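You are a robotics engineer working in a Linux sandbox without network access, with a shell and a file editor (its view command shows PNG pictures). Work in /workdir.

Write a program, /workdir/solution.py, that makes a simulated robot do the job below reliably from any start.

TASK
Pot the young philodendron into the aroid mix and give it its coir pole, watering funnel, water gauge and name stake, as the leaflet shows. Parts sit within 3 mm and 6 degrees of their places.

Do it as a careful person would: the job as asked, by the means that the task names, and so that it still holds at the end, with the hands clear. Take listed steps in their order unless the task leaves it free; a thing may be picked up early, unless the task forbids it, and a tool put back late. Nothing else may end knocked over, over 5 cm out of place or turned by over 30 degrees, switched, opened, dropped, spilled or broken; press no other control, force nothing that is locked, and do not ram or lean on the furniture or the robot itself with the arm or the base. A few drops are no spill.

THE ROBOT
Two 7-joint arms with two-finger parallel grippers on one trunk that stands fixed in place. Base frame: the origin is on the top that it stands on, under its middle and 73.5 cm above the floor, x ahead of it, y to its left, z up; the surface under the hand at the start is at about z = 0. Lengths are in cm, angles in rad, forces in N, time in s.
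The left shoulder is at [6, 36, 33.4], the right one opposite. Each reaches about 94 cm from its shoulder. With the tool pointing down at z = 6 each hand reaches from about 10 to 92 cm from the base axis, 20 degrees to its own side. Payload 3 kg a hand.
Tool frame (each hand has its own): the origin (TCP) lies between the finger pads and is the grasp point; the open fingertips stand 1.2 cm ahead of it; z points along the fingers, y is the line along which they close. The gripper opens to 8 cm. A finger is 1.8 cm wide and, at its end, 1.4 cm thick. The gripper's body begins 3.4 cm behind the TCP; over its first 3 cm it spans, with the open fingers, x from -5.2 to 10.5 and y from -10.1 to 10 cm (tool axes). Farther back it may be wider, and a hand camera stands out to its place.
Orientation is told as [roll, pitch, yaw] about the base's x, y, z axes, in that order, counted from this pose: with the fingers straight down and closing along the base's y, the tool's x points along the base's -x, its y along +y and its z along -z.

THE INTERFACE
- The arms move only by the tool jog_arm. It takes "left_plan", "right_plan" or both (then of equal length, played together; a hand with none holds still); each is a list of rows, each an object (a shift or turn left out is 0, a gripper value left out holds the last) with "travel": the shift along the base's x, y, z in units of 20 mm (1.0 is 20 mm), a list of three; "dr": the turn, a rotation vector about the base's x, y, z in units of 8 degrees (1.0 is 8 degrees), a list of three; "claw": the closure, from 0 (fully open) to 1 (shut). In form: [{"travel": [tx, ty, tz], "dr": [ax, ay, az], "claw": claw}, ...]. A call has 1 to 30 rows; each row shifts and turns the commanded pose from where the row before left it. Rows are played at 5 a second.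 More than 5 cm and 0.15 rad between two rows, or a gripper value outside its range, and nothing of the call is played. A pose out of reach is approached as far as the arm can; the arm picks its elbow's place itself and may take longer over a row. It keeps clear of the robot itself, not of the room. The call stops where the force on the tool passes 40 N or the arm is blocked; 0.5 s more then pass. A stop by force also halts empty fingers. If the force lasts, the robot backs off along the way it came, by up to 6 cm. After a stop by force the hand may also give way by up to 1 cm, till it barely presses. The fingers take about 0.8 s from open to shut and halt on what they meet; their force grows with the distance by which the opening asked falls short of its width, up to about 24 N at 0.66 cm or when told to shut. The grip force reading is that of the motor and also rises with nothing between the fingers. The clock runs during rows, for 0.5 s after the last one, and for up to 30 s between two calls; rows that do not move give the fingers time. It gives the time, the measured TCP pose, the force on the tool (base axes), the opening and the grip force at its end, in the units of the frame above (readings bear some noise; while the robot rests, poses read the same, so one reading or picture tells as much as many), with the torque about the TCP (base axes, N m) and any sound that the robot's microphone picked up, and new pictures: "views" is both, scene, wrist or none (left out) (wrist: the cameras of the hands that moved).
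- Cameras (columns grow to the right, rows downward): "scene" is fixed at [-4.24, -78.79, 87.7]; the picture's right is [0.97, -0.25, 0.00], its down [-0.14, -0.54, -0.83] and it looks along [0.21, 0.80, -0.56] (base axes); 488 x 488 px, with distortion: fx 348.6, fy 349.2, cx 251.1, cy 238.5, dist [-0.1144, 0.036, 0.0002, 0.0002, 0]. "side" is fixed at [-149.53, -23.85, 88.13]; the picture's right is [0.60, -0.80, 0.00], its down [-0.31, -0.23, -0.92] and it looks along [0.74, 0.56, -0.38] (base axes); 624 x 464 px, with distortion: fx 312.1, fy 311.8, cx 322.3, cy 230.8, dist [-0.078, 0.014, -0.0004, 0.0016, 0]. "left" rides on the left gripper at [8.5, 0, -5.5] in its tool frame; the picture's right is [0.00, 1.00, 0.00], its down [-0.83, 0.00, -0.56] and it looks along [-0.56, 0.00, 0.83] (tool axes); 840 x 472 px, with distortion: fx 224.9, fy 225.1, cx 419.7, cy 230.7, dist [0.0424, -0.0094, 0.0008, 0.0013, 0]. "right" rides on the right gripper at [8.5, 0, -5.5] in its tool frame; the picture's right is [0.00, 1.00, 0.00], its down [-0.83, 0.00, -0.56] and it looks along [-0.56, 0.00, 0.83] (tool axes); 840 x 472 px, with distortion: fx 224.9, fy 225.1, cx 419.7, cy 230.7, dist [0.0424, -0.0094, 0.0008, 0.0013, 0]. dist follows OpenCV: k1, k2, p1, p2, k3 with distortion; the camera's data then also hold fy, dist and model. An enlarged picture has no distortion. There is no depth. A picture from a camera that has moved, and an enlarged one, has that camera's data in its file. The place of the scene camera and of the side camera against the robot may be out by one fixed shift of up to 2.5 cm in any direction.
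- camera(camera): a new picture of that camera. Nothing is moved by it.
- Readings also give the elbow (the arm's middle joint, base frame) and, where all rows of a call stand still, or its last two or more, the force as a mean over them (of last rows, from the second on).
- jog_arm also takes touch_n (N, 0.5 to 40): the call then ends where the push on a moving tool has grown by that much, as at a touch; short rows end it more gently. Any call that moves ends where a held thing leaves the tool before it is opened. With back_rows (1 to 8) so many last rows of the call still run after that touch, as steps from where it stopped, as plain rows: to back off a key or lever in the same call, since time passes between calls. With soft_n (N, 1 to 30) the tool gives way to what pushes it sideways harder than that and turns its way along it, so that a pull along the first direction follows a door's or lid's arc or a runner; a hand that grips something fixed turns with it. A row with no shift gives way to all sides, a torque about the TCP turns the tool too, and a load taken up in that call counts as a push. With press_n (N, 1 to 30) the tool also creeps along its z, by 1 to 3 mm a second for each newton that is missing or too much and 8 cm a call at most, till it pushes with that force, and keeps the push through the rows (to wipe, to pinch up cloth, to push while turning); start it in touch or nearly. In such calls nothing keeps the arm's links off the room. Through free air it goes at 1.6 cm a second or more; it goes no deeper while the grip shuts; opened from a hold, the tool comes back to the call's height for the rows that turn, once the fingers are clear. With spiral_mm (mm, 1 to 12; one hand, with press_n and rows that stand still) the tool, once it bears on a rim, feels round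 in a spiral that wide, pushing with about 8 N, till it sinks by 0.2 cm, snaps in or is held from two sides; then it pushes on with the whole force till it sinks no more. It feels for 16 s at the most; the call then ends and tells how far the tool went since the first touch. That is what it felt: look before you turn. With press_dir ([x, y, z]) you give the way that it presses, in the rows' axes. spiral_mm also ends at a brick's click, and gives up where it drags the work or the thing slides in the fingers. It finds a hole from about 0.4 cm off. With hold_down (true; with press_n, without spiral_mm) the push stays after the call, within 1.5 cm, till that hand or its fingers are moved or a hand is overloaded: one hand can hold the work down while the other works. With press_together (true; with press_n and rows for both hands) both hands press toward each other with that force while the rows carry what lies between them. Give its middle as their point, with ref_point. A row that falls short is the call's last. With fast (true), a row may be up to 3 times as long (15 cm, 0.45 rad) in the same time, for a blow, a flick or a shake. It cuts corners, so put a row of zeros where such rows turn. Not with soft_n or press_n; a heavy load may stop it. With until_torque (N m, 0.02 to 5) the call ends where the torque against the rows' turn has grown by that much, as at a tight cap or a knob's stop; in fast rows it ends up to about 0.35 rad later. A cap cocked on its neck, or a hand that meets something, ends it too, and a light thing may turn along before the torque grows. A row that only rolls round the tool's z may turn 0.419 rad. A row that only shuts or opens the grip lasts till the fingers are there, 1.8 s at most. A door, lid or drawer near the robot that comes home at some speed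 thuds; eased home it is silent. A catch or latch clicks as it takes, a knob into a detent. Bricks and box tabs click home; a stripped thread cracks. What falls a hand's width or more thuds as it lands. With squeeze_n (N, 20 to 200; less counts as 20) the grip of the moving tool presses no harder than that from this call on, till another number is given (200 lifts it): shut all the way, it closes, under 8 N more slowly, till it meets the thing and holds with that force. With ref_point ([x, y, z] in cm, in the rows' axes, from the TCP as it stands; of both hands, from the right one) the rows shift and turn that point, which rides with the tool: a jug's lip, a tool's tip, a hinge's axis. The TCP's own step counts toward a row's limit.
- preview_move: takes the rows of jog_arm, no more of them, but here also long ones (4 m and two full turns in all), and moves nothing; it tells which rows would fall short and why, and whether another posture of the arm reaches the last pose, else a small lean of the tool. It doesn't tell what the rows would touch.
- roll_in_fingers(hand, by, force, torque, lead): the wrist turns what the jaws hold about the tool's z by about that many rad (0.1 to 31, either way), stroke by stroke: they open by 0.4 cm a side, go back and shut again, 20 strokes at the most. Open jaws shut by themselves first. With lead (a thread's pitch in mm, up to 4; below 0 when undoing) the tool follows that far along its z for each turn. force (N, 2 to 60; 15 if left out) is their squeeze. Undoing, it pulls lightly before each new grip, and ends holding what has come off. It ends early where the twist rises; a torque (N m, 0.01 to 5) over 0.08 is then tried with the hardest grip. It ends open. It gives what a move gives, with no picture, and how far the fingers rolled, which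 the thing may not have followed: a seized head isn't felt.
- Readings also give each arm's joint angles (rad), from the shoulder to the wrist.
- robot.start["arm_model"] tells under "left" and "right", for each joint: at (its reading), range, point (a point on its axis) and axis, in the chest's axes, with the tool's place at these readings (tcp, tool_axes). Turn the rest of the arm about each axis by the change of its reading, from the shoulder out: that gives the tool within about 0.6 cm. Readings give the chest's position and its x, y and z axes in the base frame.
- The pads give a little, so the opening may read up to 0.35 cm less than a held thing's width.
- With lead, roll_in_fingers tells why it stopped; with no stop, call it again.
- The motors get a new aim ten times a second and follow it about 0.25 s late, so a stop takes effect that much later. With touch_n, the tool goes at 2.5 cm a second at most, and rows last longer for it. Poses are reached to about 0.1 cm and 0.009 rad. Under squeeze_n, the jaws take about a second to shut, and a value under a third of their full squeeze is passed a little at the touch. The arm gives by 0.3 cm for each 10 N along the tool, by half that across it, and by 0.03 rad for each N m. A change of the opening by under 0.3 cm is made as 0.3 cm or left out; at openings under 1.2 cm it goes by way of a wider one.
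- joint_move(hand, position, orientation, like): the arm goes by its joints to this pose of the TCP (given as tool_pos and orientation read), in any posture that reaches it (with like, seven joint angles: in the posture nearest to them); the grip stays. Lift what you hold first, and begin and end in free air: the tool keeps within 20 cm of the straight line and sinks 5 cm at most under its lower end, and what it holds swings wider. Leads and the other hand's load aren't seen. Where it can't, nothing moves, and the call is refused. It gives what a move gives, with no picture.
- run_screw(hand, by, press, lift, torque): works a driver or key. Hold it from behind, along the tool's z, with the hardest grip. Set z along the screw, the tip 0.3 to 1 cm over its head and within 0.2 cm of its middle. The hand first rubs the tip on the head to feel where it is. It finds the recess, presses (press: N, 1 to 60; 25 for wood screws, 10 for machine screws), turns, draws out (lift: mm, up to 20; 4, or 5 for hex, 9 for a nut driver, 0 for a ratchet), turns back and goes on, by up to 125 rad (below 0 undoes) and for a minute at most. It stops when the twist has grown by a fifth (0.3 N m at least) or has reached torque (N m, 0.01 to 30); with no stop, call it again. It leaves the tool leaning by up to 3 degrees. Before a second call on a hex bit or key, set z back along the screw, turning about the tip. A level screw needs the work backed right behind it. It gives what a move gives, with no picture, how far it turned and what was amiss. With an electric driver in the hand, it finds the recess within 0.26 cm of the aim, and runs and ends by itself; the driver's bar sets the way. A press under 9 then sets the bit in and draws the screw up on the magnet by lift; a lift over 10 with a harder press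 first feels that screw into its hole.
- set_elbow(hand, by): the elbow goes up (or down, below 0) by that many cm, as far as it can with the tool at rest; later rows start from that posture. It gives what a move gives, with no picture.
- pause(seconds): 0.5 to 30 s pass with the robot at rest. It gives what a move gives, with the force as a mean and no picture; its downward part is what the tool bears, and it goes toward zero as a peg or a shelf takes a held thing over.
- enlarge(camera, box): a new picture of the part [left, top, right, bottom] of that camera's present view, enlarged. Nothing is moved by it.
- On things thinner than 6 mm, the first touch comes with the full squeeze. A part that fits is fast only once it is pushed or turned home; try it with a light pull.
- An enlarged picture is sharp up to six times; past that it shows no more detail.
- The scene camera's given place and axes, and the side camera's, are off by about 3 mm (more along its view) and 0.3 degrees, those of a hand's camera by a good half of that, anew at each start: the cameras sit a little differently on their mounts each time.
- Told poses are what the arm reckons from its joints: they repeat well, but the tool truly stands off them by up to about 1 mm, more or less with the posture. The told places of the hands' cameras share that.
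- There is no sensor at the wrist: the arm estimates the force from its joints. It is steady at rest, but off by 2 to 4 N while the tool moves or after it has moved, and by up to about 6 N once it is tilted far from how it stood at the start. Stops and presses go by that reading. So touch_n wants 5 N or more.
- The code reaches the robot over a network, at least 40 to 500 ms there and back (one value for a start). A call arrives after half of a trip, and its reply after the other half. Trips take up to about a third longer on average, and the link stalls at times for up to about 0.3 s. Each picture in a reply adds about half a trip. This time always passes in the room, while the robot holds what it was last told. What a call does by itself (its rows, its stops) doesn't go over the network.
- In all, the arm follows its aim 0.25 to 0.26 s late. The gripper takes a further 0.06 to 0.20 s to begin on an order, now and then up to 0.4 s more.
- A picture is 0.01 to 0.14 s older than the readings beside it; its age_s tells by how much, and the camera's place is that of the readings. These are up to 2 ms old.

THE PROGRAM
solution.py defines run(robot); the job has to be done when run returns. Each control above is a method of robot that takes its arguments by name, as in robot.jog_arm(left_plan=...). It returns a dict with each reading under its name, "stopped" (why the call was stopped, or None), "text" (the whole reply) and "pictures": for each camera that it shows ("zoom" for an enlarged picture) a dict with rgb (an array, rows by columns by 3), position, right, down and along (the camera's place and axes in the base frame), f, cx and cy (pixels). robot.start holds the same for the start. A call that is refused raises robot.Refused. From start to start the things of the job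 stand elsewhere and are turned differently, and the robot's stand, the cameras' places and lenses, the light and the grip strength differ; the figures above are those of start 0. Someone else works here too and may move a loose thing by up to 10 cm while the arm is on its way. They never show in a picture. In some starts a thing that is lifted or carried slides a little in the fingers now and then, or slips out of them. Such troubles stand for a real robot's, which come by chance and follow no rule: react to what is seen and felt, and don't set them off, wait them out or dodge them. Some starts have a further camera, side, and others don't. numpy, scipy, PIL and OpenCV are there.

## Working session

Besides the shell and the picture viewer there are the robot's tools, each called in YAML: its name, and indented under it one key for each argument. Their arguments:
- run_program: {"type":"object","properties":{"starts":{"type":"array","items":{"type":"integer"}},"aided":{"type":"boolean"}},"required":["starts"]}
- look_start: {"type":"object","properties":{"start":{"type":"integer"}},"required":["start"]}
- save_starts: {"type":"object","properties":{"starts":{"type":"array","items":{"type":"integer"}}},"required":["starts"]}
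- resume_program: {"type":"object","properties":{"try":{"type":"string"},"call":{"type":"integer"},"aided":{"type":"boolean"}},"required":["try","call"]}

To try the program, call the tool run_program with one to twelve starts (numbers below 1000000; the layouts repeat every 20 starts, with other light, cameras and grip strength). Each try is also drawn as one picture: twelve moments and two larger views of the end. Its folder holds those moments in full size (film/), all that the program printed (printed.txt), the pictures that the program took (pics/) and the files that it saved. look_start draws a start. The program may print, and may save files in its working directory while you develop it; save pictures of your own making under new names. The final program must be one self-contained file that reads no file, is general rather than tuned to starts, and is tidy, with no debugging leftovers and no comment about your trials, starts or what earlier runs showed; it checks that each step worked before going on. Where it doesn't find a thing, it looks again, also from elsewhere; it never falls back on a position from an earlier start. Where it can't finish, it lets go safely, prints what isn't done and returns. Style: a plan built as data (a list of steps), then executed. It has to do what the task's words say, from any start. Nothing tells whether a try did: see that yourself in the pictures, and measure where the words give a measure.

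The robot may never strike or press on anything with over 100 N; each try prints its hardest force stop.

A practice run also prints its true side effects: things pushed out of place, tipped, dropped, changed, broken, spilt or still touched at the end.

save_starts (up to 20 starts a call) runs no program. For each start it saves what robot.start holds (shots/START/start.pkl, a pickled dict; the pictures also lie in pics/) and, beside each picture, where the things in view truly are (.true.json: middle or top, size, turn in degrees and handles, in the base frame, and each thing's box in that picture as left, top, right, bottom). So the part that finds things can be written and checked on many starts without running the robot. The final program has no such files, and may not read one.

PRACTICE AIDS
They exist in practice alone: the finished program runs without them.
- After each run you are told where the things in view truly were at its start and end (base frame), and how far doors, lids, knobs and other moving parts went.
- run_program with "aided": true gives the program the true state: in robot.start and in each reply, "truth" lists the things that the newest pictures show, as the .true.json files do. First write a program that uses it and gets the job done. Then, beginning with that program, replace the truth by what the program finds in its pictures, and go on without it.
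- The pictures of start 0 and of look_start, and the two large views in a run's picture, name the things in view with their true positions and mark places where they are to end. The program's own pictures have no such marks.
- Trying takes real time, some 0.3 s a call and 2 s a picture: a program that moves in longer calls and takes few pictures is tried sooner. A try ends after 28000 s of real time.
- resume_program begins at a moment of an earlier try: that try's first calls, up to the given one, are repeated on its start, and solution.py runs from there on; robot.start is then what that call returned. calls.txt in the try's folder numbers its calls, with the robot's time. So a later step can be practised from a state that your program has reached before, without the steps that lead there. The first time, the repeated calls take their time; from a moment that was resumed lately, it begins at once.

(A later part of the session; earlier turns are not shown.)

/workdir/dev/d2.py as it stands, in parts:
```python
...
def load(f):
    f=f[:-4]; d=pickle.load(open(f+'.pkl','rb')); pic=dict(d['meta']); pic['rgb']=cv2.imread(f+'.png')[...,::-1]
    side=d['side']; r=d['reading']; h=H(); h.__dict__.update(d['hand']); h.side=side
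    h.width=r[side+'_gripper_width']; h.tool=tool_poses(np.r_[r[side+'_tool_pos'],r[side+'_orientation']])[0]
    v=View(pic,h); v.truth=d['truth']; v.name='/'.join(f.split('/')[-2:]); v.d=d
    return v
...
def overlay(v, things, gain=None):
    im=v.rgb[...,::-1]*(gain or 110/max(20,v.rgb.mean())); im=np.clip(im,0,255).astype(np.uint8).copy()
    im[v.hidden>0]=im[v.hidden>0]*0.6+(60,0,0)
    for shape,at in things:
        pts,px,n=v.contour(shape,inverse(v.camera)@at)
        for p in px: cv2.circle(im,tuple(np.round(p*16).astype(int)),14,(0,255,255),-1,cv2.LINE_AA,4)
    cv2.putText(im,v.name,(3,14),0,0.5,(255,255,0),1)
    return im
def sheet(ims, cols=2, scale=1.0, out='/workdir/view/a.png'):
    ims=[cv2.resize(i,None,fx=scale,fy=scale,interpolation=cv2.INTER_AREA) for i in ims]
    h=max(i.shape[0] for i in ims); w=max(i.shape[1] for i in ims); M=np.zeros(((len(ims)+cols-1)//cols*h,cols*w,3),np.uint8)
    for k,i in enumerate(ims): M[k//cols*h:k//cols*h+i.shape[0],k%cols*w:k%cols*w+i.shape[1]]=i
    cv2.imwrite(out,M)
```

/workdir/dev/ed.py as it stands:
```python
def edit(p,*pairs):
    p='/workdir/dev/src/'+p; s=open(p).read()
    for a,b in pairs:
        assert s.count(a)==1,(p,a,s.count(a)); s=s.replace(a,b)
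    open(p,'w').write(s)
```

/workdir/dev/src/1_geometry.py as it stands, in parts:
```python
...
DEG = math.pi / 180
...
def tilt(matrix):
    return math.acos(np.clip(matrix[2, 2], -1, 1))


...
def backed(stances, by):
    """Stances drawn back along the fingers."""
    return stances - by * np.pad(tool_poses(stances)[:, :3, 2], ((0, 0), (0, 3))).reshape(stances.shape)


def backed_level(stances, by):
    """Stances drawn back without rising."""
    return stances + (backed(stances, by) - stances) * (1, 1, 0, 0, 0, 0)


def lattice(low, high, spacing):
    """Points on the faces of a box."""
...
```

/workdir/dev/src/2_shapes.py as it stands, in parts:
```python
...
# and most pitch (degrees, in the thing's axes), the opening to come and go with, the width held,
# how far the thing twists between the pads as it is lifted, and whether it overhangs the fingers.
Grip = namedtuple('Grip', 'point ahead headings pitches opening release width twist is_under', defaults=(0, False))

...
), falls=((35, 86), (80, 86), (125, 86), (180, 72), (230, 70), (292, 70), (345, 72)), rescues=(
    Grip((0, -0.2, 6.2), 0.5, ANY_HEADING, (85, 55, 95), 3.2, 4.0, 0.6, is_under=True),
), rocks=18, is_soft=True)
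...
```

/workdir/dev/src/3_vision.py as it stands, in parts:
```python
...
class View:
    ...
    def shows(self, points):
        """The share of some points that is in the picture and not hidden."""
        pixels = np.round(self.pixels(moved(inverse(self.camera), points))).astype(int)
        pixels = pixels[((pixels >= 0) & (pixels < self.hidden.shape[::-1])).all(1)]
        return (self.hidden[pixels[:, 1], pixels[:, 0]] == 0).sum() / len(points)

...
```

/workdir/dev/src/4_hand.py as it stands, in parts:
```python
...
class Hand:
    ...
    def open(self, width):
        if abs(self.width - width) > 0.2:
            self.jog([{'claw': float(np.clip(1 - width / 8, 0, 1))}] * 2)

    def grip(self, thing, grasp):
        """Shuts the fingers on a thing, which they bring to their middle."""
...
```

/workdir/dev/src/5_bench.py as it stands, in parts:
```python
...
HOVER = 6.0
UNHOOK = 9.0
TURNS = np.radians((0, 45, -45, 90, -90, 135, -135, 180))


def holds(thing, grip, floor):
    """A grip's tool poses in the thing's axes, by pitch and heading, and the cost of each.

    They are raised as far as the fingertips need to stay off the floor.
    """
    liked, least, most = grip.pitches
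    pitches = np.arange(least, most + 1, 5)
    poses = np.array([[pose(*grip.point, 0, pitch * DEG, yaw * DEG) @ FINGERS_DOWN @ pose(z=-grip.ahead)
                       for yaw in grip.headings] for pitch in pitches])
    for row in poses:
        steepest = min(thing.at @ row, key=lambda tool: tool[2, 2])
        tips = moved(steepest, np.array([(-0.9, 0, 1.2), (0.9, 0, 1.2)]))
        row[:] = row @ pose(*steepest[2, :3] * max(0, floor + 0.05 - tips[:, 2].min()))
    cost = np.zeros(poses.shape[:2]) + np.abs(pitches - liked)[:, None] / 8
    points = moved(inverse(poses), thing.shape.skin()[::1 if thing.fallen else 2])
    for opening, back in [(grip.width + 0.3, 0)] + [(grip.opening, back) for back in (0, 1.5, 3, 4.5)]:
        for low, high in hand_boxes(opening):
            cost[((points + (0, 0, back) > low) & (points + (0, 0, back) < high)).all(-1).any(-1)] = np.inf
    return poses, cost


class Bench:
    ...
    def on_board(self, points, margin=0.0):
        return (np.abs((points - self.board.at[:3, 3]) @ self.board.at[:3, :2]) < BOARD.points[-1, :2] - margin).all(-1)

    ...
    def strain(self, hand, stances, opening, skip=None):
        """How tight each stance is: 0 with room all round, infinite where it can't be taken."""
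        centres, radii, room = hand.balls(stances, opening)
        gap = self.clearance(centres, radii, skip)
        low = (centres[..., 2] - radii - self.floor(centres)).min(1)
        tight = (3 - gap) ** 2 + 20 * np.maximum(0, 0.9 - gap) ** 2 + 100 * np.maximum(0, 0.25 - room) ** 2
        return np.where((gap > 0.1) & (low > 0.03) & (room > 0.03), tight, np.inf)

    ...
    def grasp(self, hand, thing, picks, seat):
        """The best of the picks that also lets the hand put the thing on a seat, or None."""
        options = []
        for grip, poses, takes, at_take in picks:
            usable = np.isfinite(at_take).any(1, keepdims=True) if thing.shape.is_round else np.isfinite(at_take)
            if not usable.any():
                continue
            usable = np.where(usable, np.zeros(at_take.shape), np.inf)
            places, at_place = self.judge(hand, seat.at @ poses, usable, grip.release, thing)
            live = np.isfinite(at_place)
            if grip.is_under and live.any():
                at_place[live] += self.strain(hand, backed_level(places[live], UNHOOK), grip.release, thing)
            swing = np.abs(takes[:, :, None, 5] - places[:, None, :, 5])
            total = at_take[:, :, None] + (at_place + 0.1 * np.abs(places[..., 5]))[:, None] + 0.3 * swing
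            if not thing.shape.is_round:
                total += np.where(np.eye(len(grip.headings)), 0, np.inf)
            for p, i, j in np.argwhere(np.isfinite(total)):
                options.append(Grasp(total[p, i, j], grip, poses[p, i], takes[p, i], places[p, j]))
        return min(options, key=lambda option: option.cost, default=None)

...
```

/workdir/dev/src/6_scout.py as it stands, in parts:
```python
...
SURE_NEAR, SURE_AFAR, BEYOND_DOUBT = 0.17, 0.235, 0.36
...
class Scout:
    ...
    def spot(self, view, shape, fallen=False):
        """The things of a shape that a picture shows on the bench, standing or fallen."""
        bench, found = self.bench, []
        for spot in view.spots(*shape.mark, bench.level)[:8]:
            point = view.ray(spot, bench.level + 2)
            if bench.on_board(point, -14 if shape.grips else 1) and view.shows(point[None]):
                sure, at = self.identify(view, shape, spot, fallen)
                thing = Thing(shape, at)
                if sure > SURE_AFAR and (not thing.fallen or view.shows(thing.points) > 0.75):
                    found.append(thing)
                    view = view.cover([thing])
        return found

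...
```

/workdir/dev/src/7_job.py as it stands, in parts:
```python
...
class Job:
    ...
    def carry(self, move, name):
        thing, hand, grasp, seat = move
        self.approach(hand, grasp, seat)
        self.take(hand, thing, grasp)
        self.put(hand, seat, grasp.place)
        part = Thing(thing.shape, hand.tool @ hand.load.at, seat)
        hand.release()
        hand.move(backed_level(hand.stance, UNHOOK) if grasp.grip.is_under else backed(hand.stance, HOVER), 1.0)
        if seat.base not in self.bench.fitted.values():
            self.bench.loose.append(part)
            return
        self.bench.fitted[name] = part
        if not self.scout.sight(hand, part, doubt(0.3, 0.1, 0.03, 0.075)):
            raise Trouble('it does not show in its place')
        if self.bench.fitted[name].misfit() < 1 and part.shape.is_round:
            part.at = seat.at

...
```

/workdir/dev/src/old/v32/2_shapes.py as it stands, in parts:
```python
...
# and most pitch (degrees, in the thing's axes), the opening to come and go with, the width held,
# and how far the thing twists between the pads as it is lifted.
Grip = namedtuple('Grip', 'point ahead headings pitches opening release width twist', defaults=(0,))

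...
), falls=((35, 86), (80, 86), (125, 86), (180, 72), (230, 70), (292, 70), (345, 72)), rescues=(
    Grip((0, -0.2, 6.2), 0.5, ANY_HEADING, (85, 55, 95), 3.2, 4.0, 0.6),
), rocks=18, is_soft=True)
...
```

run_program:
  starts: [1,3,4,7,12,13,14,15,17,18]
  aided: true

```text
start 1: the program ran to its end; ended at 2046 s after 1302 calls; force stops 0; side effects: none; picture: runs/035_start1/film.png
truly, at the start (base frame, cm): young philodendron middle [31.9, 11.8, 8.5], turned 131.0 degrees; coir pole section middle [50.7, -14.9, 5.4], turned 141.0 degrees; coir pole section middle [48.8, -35.4, 5.4], turned 96.0 degrees; coir pole section middle [47.9, -27.5, 5.4], turned -80.0 degrees; watering funnel middle [29.8, -46.4, 3.3], turned -129.0 degrees; water gauge middle [42.0, 25.0, 4.8], turned -133.0 degrees; bamboo name stake middle [43.1, 18.5, 4.9], turned -90.0 degrees; leaflet middle [65.6, -12.7, 13.3], turned -88.0 degrees; glazed planter middle [35.0, -11.5, 6.4], turned -90.0 degrees; work board middle [36.2, -11.5, 1.8], turned -90.0 degrees
truly, at the end (base frame, cm): young philodendron middle [30.0, -11.3, 14.1], turned -88.0 degrees; coir pole section middle [38.4, -11.5, 14.4], turned 156.0 degrees; coir pole section middle [38.5, -11.5, 28.4], turned 99.0 degrees; coir pole section middle [38.4, -11.5, 21.4], turned -76.0 degrees; watering funnel middle [38.5, -11.5, 33.3], turned 30.0 degrees; water gauge middle [36.5, -16.3, 10.6], turned 153.0 degrees; bamboo name stake middle [42.9, 15.2, 3.8], turned 90.0 degrees
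25 troubles; Not fitted: name stake. calls 1302 t 2045.7 cpu 285

start 3: the program ran to its end; ended at 994 s after 569 calls; force stops 0; side effects: none; picture: runs/035_start3/film.png
truly, at the start (base frame, cm): young philodendron middle [35.5, 21.1, 8.5], turned -88.0 degrees; coir pole section middle [34.0, -11.8, 5.4], turned -117.0 degrees; coir pole section middle [25.3, -29.7, 5.4], turned -21.0 degrees; coir pole section middle [44.8, -15.1, 5.4], turned -92.0 degrees; watering funnel middle [41.1, -28.1, 3.3], turned -152.0 degrees; water gauge middle [46.7, 17.0, 4.8], turned -168.0 degrees; bamboo name stake middle [38.1, 33.5, 4.9], turned -90.0 degrees; leaflet middle [60.1, 13.0, 13.3], turned -89.0 degrees; glazed planter middle [30.0, 3.5, 6.4], turned -90.0 degrees
truly, at the end (base frame, cm): young philodendron middle [25.0, 3.8, 14.1], turned -90.0 degrees; coir pole section middle [33.3, 3.5, 14.4], turned -132.0 degrees; coir pole section middle [33.3, 3.6, 28.4], turned -21.0 degrees; coir pole section middle [33.3, 3.6, 21.4], turned -92.0 degrees; watering funnel middle [33.3, 3.6, 33.3], turned -152.0 degrees; water gauge middle [31.6, -1.3, 10.6], turned -168.0 degrees; bamboo name stake middle [31.2, 8.2, 10.1], turned -90.0 degrees
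10 troubles; All parts are in their places. calls 569 t 993.4 cpu 85

start 4: the program ran to its end; ended at 836 s after 562 calls; force stops 0; side effects: none; picture: runs/035_start4/film.png
truly, at the start (base frame, cm): young philodendron middle [46.4, 13.9, 8.5], turned 1.0 degrees; coir pole section middle [32.9, -17.0, 5.4], turned -77.0 degrees; coir pole section middle [33.8, -25.2, 5.4], turned 16.0 degrees; coir pole section middle [42.0, -17.9, 5.4], turned 78.0 degrees; watering funnel middle [45.6, -37.3, 3.3], turned 95.0 degrees; water gauge middle [33.4, 36.5, 4.8], turned -26.0 degrees; bamboo name stake middle [43.1, 28.5, 4.9], turned -90.0 degrees; leaflet middle [64.4, 0.0, 13.3], turned -90.0 degrees; glazed planter middle [35.0, -1.5, 6.4], turned -90.0 degrees; work board middle [36.2, -1.5, 1.8], turned -90.0 degrees
truly, at the end (base frame, cm): young philodendron middle [30.1, -1.2, 14.1], turned -92.0 degrees; coir pole section middle [38.4, -1.6, 21.4], turned -78.0 degrees; coir pole section middle [38.4, -1.6, 28.4], turned 16.0 degrees; coir pole section middle [38.4, -1.5, 14.4], turned 32.0 degrees; watering funnel middle [38.4, -1.6, 33.3], turned 98.0 degrees; water gauge middle [36.6, -6.3, 10.6], turned -75.0 degrees; bamboo name stake middle [36.2, 3.2, 10.1], turned -90.0 degrees
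11 troubles; All parts are in their places. calls 562 t 835.6 cpu 88

start 7: the program ran to its end; ended at 913 s after 636 calls; force stops 0; side effects: none; picture: runs/035_start7/film.png
truly, at the start (base frame, cm): young philodendron middle [37.1, 22.9, 8.5], turned 104.0 degrees; coir pole section middle [28.0, -10.0, 5.4], turned 110.0 degrees; coir pole section middle [28.4, -25.4, 5.4], turned 127.0 degrees; coir pole section middle [36.6, -12.0, 5.4], turned 152.0 degrees; watering funnel middle [36.7, -30.1, 3.3], turned 97.0 degrees; bamboo name stake middle [38.1, 33.5, 4.9], turned -90.0 degrees; leaflet middle [60.7, 3.0, 13.3], turned -93.0 degrees
truly, at the end (base frame, cm): young philodendron middle [25.1, 3.8, 14.1], turned -90.0 degrees; coir pole section middle [33.4, 3.5, 21.4], turned 110.0 degrees; coir pole section middle [33.4, 3.5, 28.4], turned 128.0 degrees; coir pole section middle [33.4, 3.5, 14.4], turned -164.0 degrees; watering funnel middle [33.5, 3.5, 33.3], turned 81.0 degrees; water gauge middle [31.5, -1.3, 10.6], turned -86.0 degrees; bamboo name stake middle [31.2, 8.2, 10.1], turned -90.0 degrees
13 troubles; All parts are in their places. calls 636 t 913.2 cpu 109

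start 12: the program ran to its end; ended at 1471 s after 918 calls; force stops 0; side effects: none; picture: runs/035_start12/film.png
truly, at the start (base frame, cm): young philodendron middle [26.1, 20.7, 8.5], turned 109.0 degrees; coir pole section middle [44.9, -10.6, 5.4], turned -158.0 degrees; coir pole section middle [23.4, -20.6, 5.4], turned -179.0 degrees; coir pole section middle [25.6, -10.4, 5.4], turned 54.0 degrees; watering funnel middle [41.1, -27.9, 3.3], turned -16.0 degrees; water gauge middle [43.4, 41.0, 4.8], turned 4.0 degrees; bamboo name stake middle [38.1, 33.5, 4.9], turned -90.0 degrees; leaflet middle [60.7, 3.8, 13.3], turned -91.0 degrees; glazed planter middle [30.0, 3.5, 6.4], turned -90.0 degrees
truly, at the end (base frame, cm): young philodendron middle [19.7, 29.4, 4.7], turned -17.0 degrees; coir pole section middle [33.4, 3.5, 14.4], turned -98.0 degrees; coir pole section middle [33.4, 3.5, 28.4], turned -180.0 degrees; coir pole section middle [33.4, 3.5, 21.4], turned 55.0 degrees; watering funnel middle [33.4, 3.5, 33.3], turned -18.0 degrees; water gauge middle [31.6, -1.3, 10.6], turned 5.0 degrees; bamboo name stake middle [31.2, 8.2, 10.1], turned -90.0 degrees
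27 troubles; Not fitted: philodendron. calls 918 t 1470.7 cpu 327

start 13: the program ran to its end; ended at 750 s after 504 calls; force stops 0; side effects: none; picture: runs/035_start13/film.png
truly, at the start (base frame, cm): young philodendron middle [34.6, 18.6, 8.5], turned 175.0 degrees; coir pole section middle [48.3, -6.3, 5.4], turned -107.0 degrees; coir pole section middle [47.0, -24.8, 5.4], turned -174.0 degrees; coir pole section middle [47.6, -15.2, 5.4], turned 172.0 degrees; watering funnel middle [50.8, -32.0, 3.3], turned -14.0 degrees; water gauge middle [34.4, 34.2, 4.8], turned -16.0 degrees; bamboo name stake middle [43.1, 28.5, 4.9], turned -90.0 degrees; leaflet middle [66.0, -6.5, 13.3], turned -90.0 degrees; glazed planter middle [35.0, -1.5, 6.4], turned -90.0 degrees; work board middle [36.2, -1.5, 1.8], turned -90.0 degrees
truly, at the end (base frame, cm): young philodendron middle [30.0, -1.2, 14.1], turned -90.0 degrees; coir pole section middle [38.4, -1.5, 21.4], turned -106.0 degrees; coir pole section middle [38.4, -1.5, 28.4], turned -174.0 degrees; coir pole section middle [38.3, -1.5, 14.4], turned 171.0 degrees; watering funnel middle [38.4, -1.5, 33.3], turned -11.0 degrees; water gauge middle [36.6, -6.3, 10.6], turned -39.0 degrees; bamboo name stake middle [36.1, 3.2, 10.1], turned -90.0 degrees
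9 troubles; All parts are in their places. calls 504 t 750.2 cpu 91

start 14: the program ran to its end; ended at 1086 s after 633 calls; force stops 1, the hardest at 40 N; side effects: none; picture: runs/035_start14/film.png
truly, at the start (base frame, cm): young philodendron middle [32.7, 16.3, 8.5], turned 103.0 degrees; coir pole section middle [28.9, -23.5, 5.4], turned -90.0 degrees; coir pole section middle [49.5, -30.6, 5.4], turned -14.0 degrees; coir pole section middle [46.2, -20.0, 5.4], turned 72.0 degrees; watering funnel middle [37.7, -31.2, 3.3], turned -24.0 degrees; bamboo name stake middle [43.1, 23.5, 4.9], turned -90.0 degrees; leaflet middle [64.1, -4.9, 13.3], turned -90.0 degrees; glazed planter middle [35.0, -6.5, 6.4], turned -90.0 degrees; work board middle [36.2, -6.5, 1.8], turned -90.0 degrees
truly, at the end (base frame, cm): young philodendron middle [29.7, -6.3, 14.1], turned -91.0 degrees; coir pole section middle [38.0, -6.5, 28.4], turned -89.0 degrees; coir pole section middle [37.9, -6.5, 21.4], turned -12.0 degrees; coir pole section middle [38.0, -6.5, 14.4], turned 58.0 degrees; watering funnel middle [37.9, -6.5, 33.3], turned -17.0 degrees; water gauge middle [36.2, -11.3, 10.6], turned 8.0 degrees; bamboo name stake middle [35.7, -1.9, 10.1], turned -90.0 degrees
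10 troubles; All parts are in their places. calls 633 t 1085.5 cpu 96

start 15: the program ran to its end; ended at 1128 s after 691 calls; force stops 0; side effects: none; picture: runs/035_start15/film.png
truly, at the start (base frame, cm): young philodendron middle [42.2, 24.6, 8.5], turned -101.0 degrees; coir pole section middle [27.6, -16.7, 5.4], turned 103.0 degrees; coir pole section middle [25.7, -31.3, 5.4], turned 108.0 degrees; coir pole section middle [45.2, -13.4, 5.4], turned -171.0 degrees; watering funnel middle [38.5, -34.0, 3.3], turned 119.0 degrees; water gauge middle [30.8, 38.4, 4.8], turned 95.0 degrees; bamboo name stake middle [38.1, 33.5, 4.9], turned -90.0 degrees; leaflet middle [60.8, -0.3, 13.3], turned -88.0 degrees; glazed planter middle [29.9, 3.5, 6.4], turned -90.0 degrees
truly, at the end (base frame, cm): young philodendron middle [21.9, -17.7, 3.4], turned -11.0 degrees; coir pole section middle [27.7, -16.9, 5.4], turned 104.0 degrees; coir pole section middle [25.7, -31.3, 5.4], turned 108.0 degrees; coir pole section middle [45.2, -13.4, 5.4], turned -171.0 degrees; watering funnel middle [38.5, -34.0, 3.3], turned 119.0 degrees; water gauge middle [31.5, -1.4, 10.6], turned 95.0 degrees
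28 troubles; Not fitted: philodendron, first pole section, second pole section, third pole section, funnel. calls 691 t 1128.0 cpu 182

start 17: the program ran to its end; ended at 1927 s after 1117 calls; force stops 0; side effects: none; picture: runs/035_start17/film.png
truly, at the start (base frame, cm): young philodendron middle [34.7, 17.8, 8.5], turned 15.0 degrees; coir pole section middle [45.7, -15.4, 5.4], turned -42.0 degrees; coir pole section middle [32.7, -29.6, 5.4], turned 159.0 degrees; coir pole section middle [45.2, 13.2, 5.4], turned -97.0 degrees; watering funnel middle [47.3, -28.2, 3.3], turned 142.0 degrees; water gauge middle [34.9, 28.4, 4.8], turned 116.0 degrees; bamboo name stake middle [43.1, 28.5, 4.9], turned -90.0 degrees; leaflet middle [65.0, -1.7, 13.3], turned -91.0 degrees
truly, at the end (base frame, cm): young philodendron middle [30.1, -1.3, 14.1], turned -89.0 degrees; coir pole section middle [38.4, -1.5, 14.4], turned -31.0 degrees; coir pole section middle [38.4, -1.5, 21.4], turned 154.0 degrees; coir pole section middle [38.4, -1.4, 28.4], turned -120.0 degrees; watering funnel middle [38.5, -1.5, 33.3], turned 149.0 degrees; water gauge middle [36.5, -6.3, 10.6], turned 135.0 degrees; bamboo name stake middle [36.1, 3.2, 10.1], turned -90.0 degrees
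18 troubles; All parts are in their places. calls 1117 t 1927.2 cpu 272

start 18: the program ran to its end; ended at 938 s after 659 calls; force stops 0; side effects: none; picture: runs/035_start18/film.png
truly, at the start (base frame, cm): young philodendron middle [24.8, 21.0, 8.5], turned -50.0 degrees; coir pole section middle [28.6, -10.1, 5.4], turned -101.0 degrees; coir pole section middle [36.7, -33.8, 5.4], turned -118.0 degrees; coir pole section middle [45.9, -9.8, 5.4], turned 100.0 degrees; watering funnel middle [34.2, -19.5, 3.3], turned 35.0 degrees; water gauge middle [38.2, 38.2, 4.8], turned -79.0 degrees; bamboo name stake middle [38.1, 33.5, 4.9], turned -90.0 degrees; leaflet middle [60.2, 0.4, 13.3], turned -88.0 degrees; glazed planter middle [30.0, 3.5, 6.4], turned -90.0 degrees
truly, at the end (base frame, cm): young philodendron middle [25.1, 3.8, 14.1], turned -89.0 degrees; coir pole section middle [33.3, 3.5, 28.4], turned -102.0 degrees; coir pole section middle [33.3, 3.4, 21.4], turned -118.0 degrees; coir pole section middle [33.3, 3.5, 14.4], turned 99.0 degrees; watering funnel middle [33.3, 3.5, 33.3], turned 35.0 degrees; water gauge middle [31.5, -1.3, 10.6], turned -170.0 degrees; bamboo name stake middle [31.1, 8.2, 10.1], turned -91.0 degrees
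11 troubles; All parts are in their places. calls 659 t 937.7 cpu 83
```

```bash
cd /workdir; show(){ grep "PRINT\|GRASP\|SHOVE\|thud\|limit at" runs/$1/log.txt | awk -v a="$2" '$0~a{on=1} on{print} /HOPELESS/&&on{exit}' | grep -v "GRASP .* None\|no hand can\|DEV" | cut -c1-165 | head -${3:-12}; }; echo == 1; show 035_start1 "GRASP.*stake" 14; echo == 12; show 035_start12 GRASP 8; echo == 15; show 035_start15 GRASP 14; grep HOPELESS runs/035_start15/log.txt; echo == 14; grep -B12 -A3 "limit at" runs/035_start14/log.txt | grep -v confirm | cut -c1-165
```

```text
== 1
[254 p37] GRASP 0s left stake tilt 0 at [42.82 18.59  4.84] grip 0 [43. 19.  7.] [-0. 50. 90.] -> planter0 [36. -6. 13.] [-0. 50. 90.]
[277 p41] PRINT name stake: it is not in the fingers
[345 p50] SHOVE 1s stake [52.44 11.32  1.43] ('left', array([52.5 ,  5.  ,  3.47]), array([   0.,   40., -150.]), array([52.33, 24.25,  3.47]))
[422 p58] GRASP 1s right stake tilt 76 at [ 52.58 -43.05   1.43] grip 1 [ 53. -45.   3.] [  0.  26. -89.] -> holder0 [43. 18.  7.] [ -0. -50.  90.]
[435 p60] PRINT name stake: it is not in the fingers
[480 p65] SHOVE 2s stake [ 52.63 -35.75   1.43] None
[494 p67] GRASP 0s left stake tilt 0 at [42.77 18.63  4.84] grip 0 [43. 19.  7.] [-0. 50. 90.] -> planter0 [36. -6. 13.] [-0. 50. 90.]
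[508 p70] PRINT name stake: it is no longer where it was
[516 p71] GRASP 1s right stake tilt 76 at [52.38 14.53  1.43] grip 1 [52. 12.  3.] [ 0. -1. 90.] -> planter0 [36. -6. 12.] [-0. 75. 90.]
[530 p73] PRINT name stake: it is no longer where it was
[593 p80] GRASP 1s left stake tilt 76 at [52.49  9.68  1.43] grip 1 [52. 12.  3.] [ 0. 31. 91.] -> holder0 [43. 19.  7.] [ -0. -45. -87.]
[601 p81] PRINT name stake: it is no longer where it was
[626 p84] GRASP 0s left stake tilt 0 at [42.76 18.6   4.84] grip 0 [43. 19.  7.] [ 0. 50. 90.] -> planter0 [36. -6. 13.] [-0. 50. 90.]
[640 p87] PRINT name stake: it is no longer where it was
== 12
[19 p3] GRASP 1s right philodendron tilt 0 at [26.13 20.68  8.45] grip 0 [26. 21. 15.] [ 0. 10. 32.] -> planter0 [25.  3. 20.] [ -0.  10. 192.]
[55 p9] PRINT philodendron: it is not in the fingers
[72 p11] SHOVE 4s philodendron [19.8  29.56  4.58] None
[96 p14] SHOVE 2s philodendron [19.75 29.45  4.57] ('left', array([17.3 , 38.4 ,  3.82]), array([ 0., 60., 71.]), array([18.76, 30.83,  3.82]))
[124 p14] PRINT philodendron: the left hand finds no way there
[130 p15] SHOVE 6s philodendron [19.76 29.41  4.59] None
[188 p22] SHOVE 5s philodendron [19.77 29.42  4.58] None
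[228 p27] SHOVE 5s philodendron [19.76 29.39  4.67] None
== 15
[19 p3] GRASP 0s left philodendron tilt 0 at [42.34 24.56  8.45] grip 0 [42. 24. 15.] [  -0.   -0. -179.] -> planter0 [25.  3. 20.] [  -0.    0. -168.]
[28 p4] PRINT philodendron: it is no longer where it was
[36 p5] GRASP 0s left philodendron tilt 0 at [32.94 24.17  8.45] grip 0 [33. 24. 15.] [   0.   -5. -179.] -> planter0 [25.  3. 20.] [  -0.   -5. -168.]
[60 p9] PRINT philodendron: it is not in the fingers
[70 p10] GRASP 4s right philodendron tilt 80 at [30.3  15.93  5.14] grip 3 [32. 17.  4.] [-21.  14.  60.] -> board80 [32. 20.  4.] [-21.  14.  15.]
[181 p24] PRINT HOPELESS philodendron no philodendron was found
[181 p24] PRINT HOPELESS philodendron no philodendron was found
[686 p114] PRINT HOPELESS first pole section the first pole section could not be fitted
[687 p114] PRINT HOPELESS second pole section the first pole section is not in its place
[687 p114] PRINT HOPELESS third pole section the second pole section is not in its place
[687 p114] PRINT HOPELESS funnel the third pole section is not in its place
== 14
[81 p12] SIGHT philodendron True [30.38 15.09  2.57] err [-0.06  0.04 -0.12] tilt 80.6/81 yaw 68.6/20.0 
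[82 p12] jog l 6 [31.66 20.5   7.06] [-11.9   9.3 -93.1] w 3.18 F [0.0, 1.1, -0.6] 
[84 p13] SIGHT philodendron True [30.36 15.09  2.62] err [-0.05  0.03 -0.08] tilt 80.9/81 yaw 67.3/20.0 
[85 p13] jog l 6 [31.09 21.05  4.36] [-10.9   9.1 -93.9] w 3.18 F [0.7, 0.6, 3.2] stopped in row 6 (left hand): the force on the tool passed its limit at 40 
[86 p13] jog l 4 [31.53 20.91  4.61] [-10.4   8.9 -93.8] w 0.48 F [10.5, -1.2, 3.2] 
[87 p13] jog l 6 [31.07 21.04  7.92] [-10.9   9.1 -93.9] w 0.42 F [0.8, 0.5, -0.7] 
[89 p14]     held fit 0.07 foot [-0.03  0.    0.17] swing 0.0 before err [-0.06 -0.07 -0.04] tilt 80.9/81 yaw 67.3/22.0
```

```bash
cd /workdir; python - <<'E'
exec(open('dev/d2.py').read())
ims=[]
def add(run,ns):
    for n in ns:
        f=glob.glob(f'runs/{run}/d{n:03d}_*.pkl')[0]; v=load(f); ims.append(overlay(v,[]))
add('035_start1',[58,60,67,70]); add('035_start12',[11]); add('035_start14',[13]); add('035_start15',[10,13,14])
sheet(ims,3,0.6)
E
dev/L 035_start15 70 125 170 | grep -v "confirm" | head -40
```

```text
[70 p10] stock 3.1s 
[70 p10] GRASP 4s right philodendron tilt 80 at [30.3  15.93  5.14] grip 3 [32. 17.  4.] [-21.  14.  60.] -> board80 [32. 20.  4.] [-21.  14.  15.]
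[72 p10] jog l 16 [38.   56.05 37.95] [ 0.  -0.5  0. ] w 7.99 F [-0.9, 0.0, -0.9] 
[73 p10] jog l 1 [38.01 56.02 38.03] [0.1 0.  0. ] w 7.99 F [-0.4, 0.4, -0.2] 
[75 p10] jog r 18 [46.08 -7.93 37.96] [-0.3 34.3 -0.2] w 7.99 F [-0.2, -0.8, 1.8] 
[76 p10] jog r 1 [45.94 -8.   35.96] [-0.2 34.3 -0.2] w 7.99 F [-0.3, -0.4, 2.4] 
[77 p10] jog r 2 [46.   -7.99 36.02] [-0.2 34.3 -0.2] w 5.99 F [-0.4, -0.6, 2.2] 
[79 p11] calibrated True [ 8.54  0.22 -5.33]
[80 p11] jog r 2 [46.   -7.99 36.01] [-0.2 34.3 -0.2] w 7.99 F [-0.5, -0.7, 2.1] 
[84 p12] jog r 19 [30.75 18.8  36.02] [-20.2  14.5  60.4] w 7.99 F [0.7, 0.1, 0.8] 
[85 p12] jog r 11 [30.62 18.87  9.86] [-20.6  14.4  60.6] w 7.99 F [0.2, 0.3, 0.7] 
[86 p12] jog r 2 [30.6  18.87  9.87] [-20.6  14.3  60.6] w 3.18 F [0.4, 0.2, 0.8] 
[90 p13] SIGHT philodendron True [34.93 21.86  2.66] err [ 0.07 -0.14 -0.18] tilt 83.0/83 yaw -142.3/167.0 
[91 p13] jog r 6 [31.13 17.75  6.66] [-21.4  11.8  60. ] w 3.18 F [1.2, 0.6, 1.0] 
[93 p14] SIGHT philodendron True [34.93 21.9   2.73] err [ 0.05 -0.09 -0.1 ] tilt 82.8/83 yaw -141.4/167.0 
[94 p14] jog r 5 [31.74 16.69  4.1 ] [-22.4  11.5  59.8] w 3.18 F [-0.7, 0.1, -0.5] 
[95 p14] jog r 4 [31.76 16.79  4.1 ] [-22.4  11.3  59.7] w 0.41 F [0.1, 0.0, 2.1] 
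[96 p14] jog r 6 [31.69 16.81  7.56] [-22.3  11.3  59.5] w 0.44 F [-1.4, 2.4, -1.9] 
[98 p15]     held fit 0.13 foot [ 0.    0.   -0.01] swing 0.0 before err [ 0.14 -0.08 -0.12] tilt 82.9/83 yaw -141.8/167.0
[98 p15] HELD slid 0.00 err [ 0.14 -0.08 -0.12] tilt 82.9/83 yaw -141.8/167.0
[100 p15] jog r 6 [31.76 16.72 15.13] [-22.3  11.5  59.9] w 0.41 F [-0.3, -0.5, -0.4] 
[101 p15] jog r 10 [31.78 20.57 15.17] [-21.1  14.   15.3] w 0.41 F [0.1, -0.8, 1.7] 
[102 p15] jog r 6 [31.76 20.42  7.62] [-20.7  14.   15.4] w 0.41 F [-0.1, -0.3, 0.5] 
[104 p16]     held fit 0.13 foot [-0.01  0.    0.04] swing 0.0 before err [ 0.09 -0.06 -0.14] tilt 80.3/80 yaw 172.3/129.0
[104 p16] HELD slid 0.00 err [ 0.09 -0.06 -0.14] tilt 80.3/80 yaw 172.3/129.0
[105 p16] jog r 1 [31.75 20.52  7.59] [-21.2  14.2  15.3] w 0.41 F [-1.0, 0.4, 0.2] 
[106 p16] jog r 5 [31.79 20.52  5.06] [-20.7  14.   15.4] w 0.41 F [-0.2, -1.0, 1.0] 
[108 p16] jog r 1 [31.8  20.51  5.07] [-20.7  14.   15.4] w 0.41 F [-0.1, -1.0, 0.9] 
[109 p16] jog r 10 [31.82 20.54  3.97] [-20.8  13.7  15.3] w 0.41 F [-1.2, -2.1, 5.4] 
[109 p16] LOWER philodendron gap -0.49 [0.03 0.04]
[110 p16] jog r 2 [31.82 20.53  3.85] [-20.9  14.2  15.1] w 4.0 F [-0.8, -0.6, 1.9] 
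[111 p16] jog r 6 [32.97 24.12  3.83] [-21.   14.1  15.1] w 4.0 F [1.0, -0.9, 3.3] 
[113 p16] jog r 13 [33.02 24.12 38.1 ] [-20.7  14.1  15.2] w 4.0 F [0.4, 0.1, 1.2] 
[114 p16] jog r 28 [ 37.99 -55.96  37.99] [-0.2  0.1  0.1] w 4.0 F [-0.6, -0.2, 0.1] 
[115 p16] jog r 1 [ 37.99 -55.92  38.01] [-0.3  0.1  0.1] w 4.0 F [-0.8, -0.7, -0.4] 
[117 p16] jog l 16 [52.08 15.35 38.02] [ 0.1 34.7  0.3] w 7.99 F [-0.7, 0.0, -0.6] 
[118 p16] jog l 1 [52.08 15.49 38.03] [-0.1 34.1 -0.2] w 7.99 F [-0.9, 1.1, -1.3] 
[120 p17] stock 1.9s 
[122 p17] jog l 16 [37.99 55.94 37.99] [-0.1  0.1 -0.1] w 7.99 F [-1.4, 1.1, -0.2] 
[123 p17] jog l 1 [38.05 56.02 37.96] [ 0.   0.1 -0.1] w 7.99 F [-1.4, 0.8, -0.1] 
```

View /workdir/view/a.png

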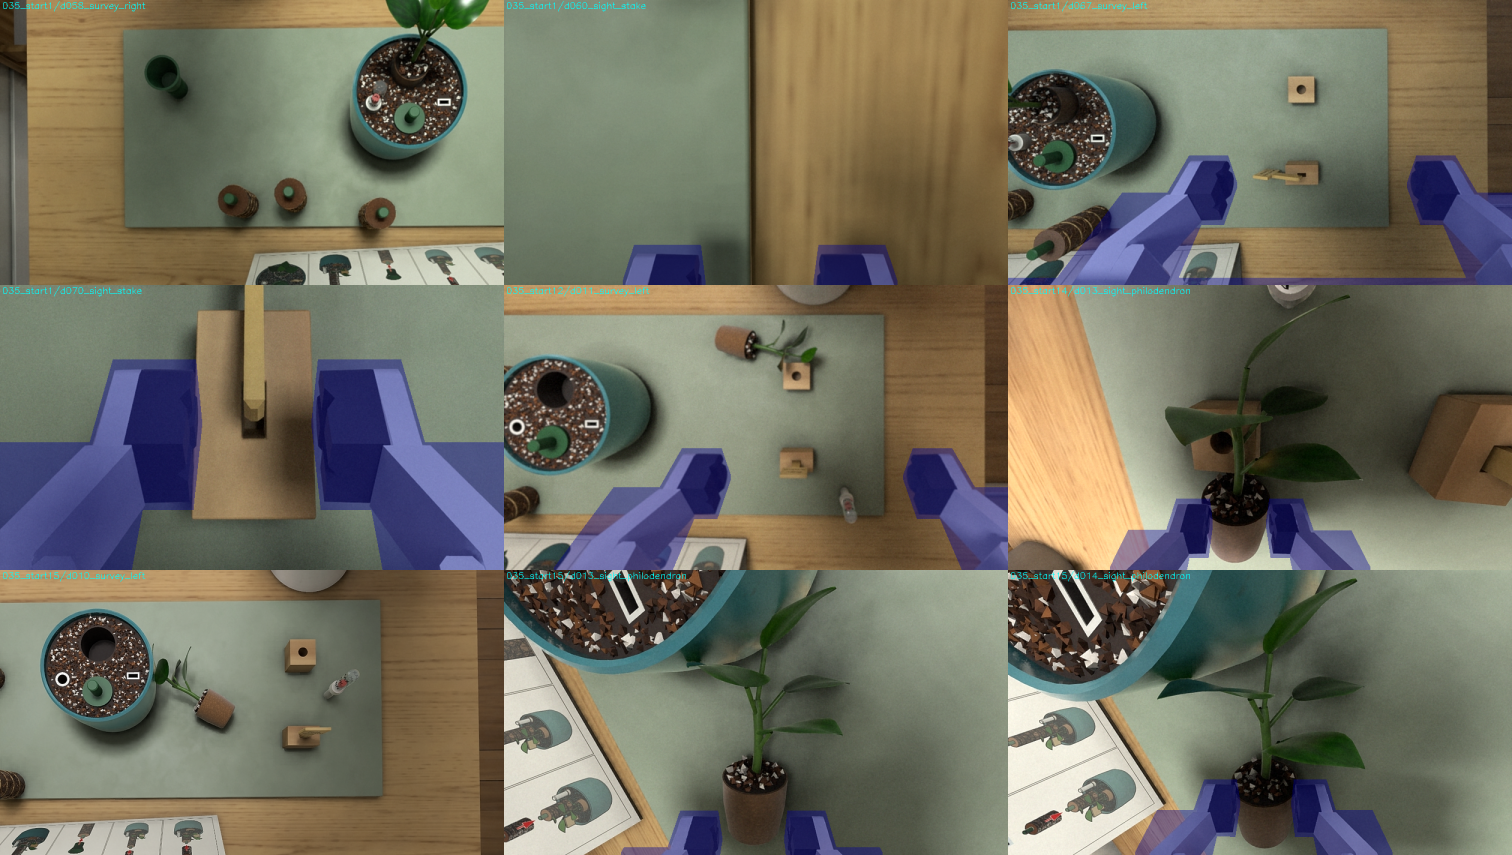

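```bash
cd /workdir; python - <<'E'
exec(open('dev/ed.py').read())
edit('2_shapes.py',
('''# how far the thing twists between the pads as it is lifted, and whether it overhangs the fingers.
Grip = namedtuple('Grip', 'point ahead headings pitches opening release width twist is_under', defaults=(0, False))''',
'''# and how far the thing twists between the pads as it is lifted.
Grip = namedtuple('Grip', 'point ahead headings pitches opening release width twist', defaults=(0,))'''),
('''(85, 55, 95), 3.2, 4.0, 0.6, is_under=True),''','''(85, 55, 95), 3.2, 4.0, 0.6),'''))
edit('1_geometry.py',
('''def backed_level(stances, by):
    """Stances drawn back without rising."""
    return stances + (backed(stances, by) - stances) * (1, 1, 0, 0, 0, 0)


''',''))
edit('5_bench.py',
('''            if grip.is_under and live.any():
                at_place[live] += self.strain(hand, backed_level(places[live], UNHOOK), grip.release, thing)
''','''            if thing.fallen and live.any():
                at_place[live] += self.strain(hand, way_out(places[live], thing, seat), grip.release, thing) / 3
'''),
('''UNHOOK = 9.0
''',''),
('''def holds(thing, grip, floor):''','''def way_out(stances, thing, seat):
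    """Where a hand goes when it has put a thing on a seat: back along the fingers, but level from under leaves."""
    if thing.shape.is_soft and thing.fallen and tilt(seat.at) < 45 * DEG:
        return stances + (backed(stances, 1.6 * HOVER) - stances) * (1, 1, 0, 0, 0, 0)
    return backed(stances, HOVER)


def holds(thing, grip, floor):'''))
edit('7_job.py',
('''backed_level(hand.stance, UNHOOK) if grasp.grip.is_under else backed(hand.stance, HOVER), 1.0)''','''way_out(hand.stance, thing, seat), 1.0)'''))
edit('6_scout.py',
('''                if sure > SURE_AFAR and (not thing.fallen or view.shows(thing.points) > 0.75):
''','''                on_edge = bench.on_board(thing.middle, -0.5) and not bench.on_board(thing.middle, 0.5)
                if sure > SURE_AFAR and (not thing.fallen or view.shows(thing.points) > 0.75 and not on_edge):
'''))
E
dev/build.sh
```

```text
1827 /workdir/solution.py
```

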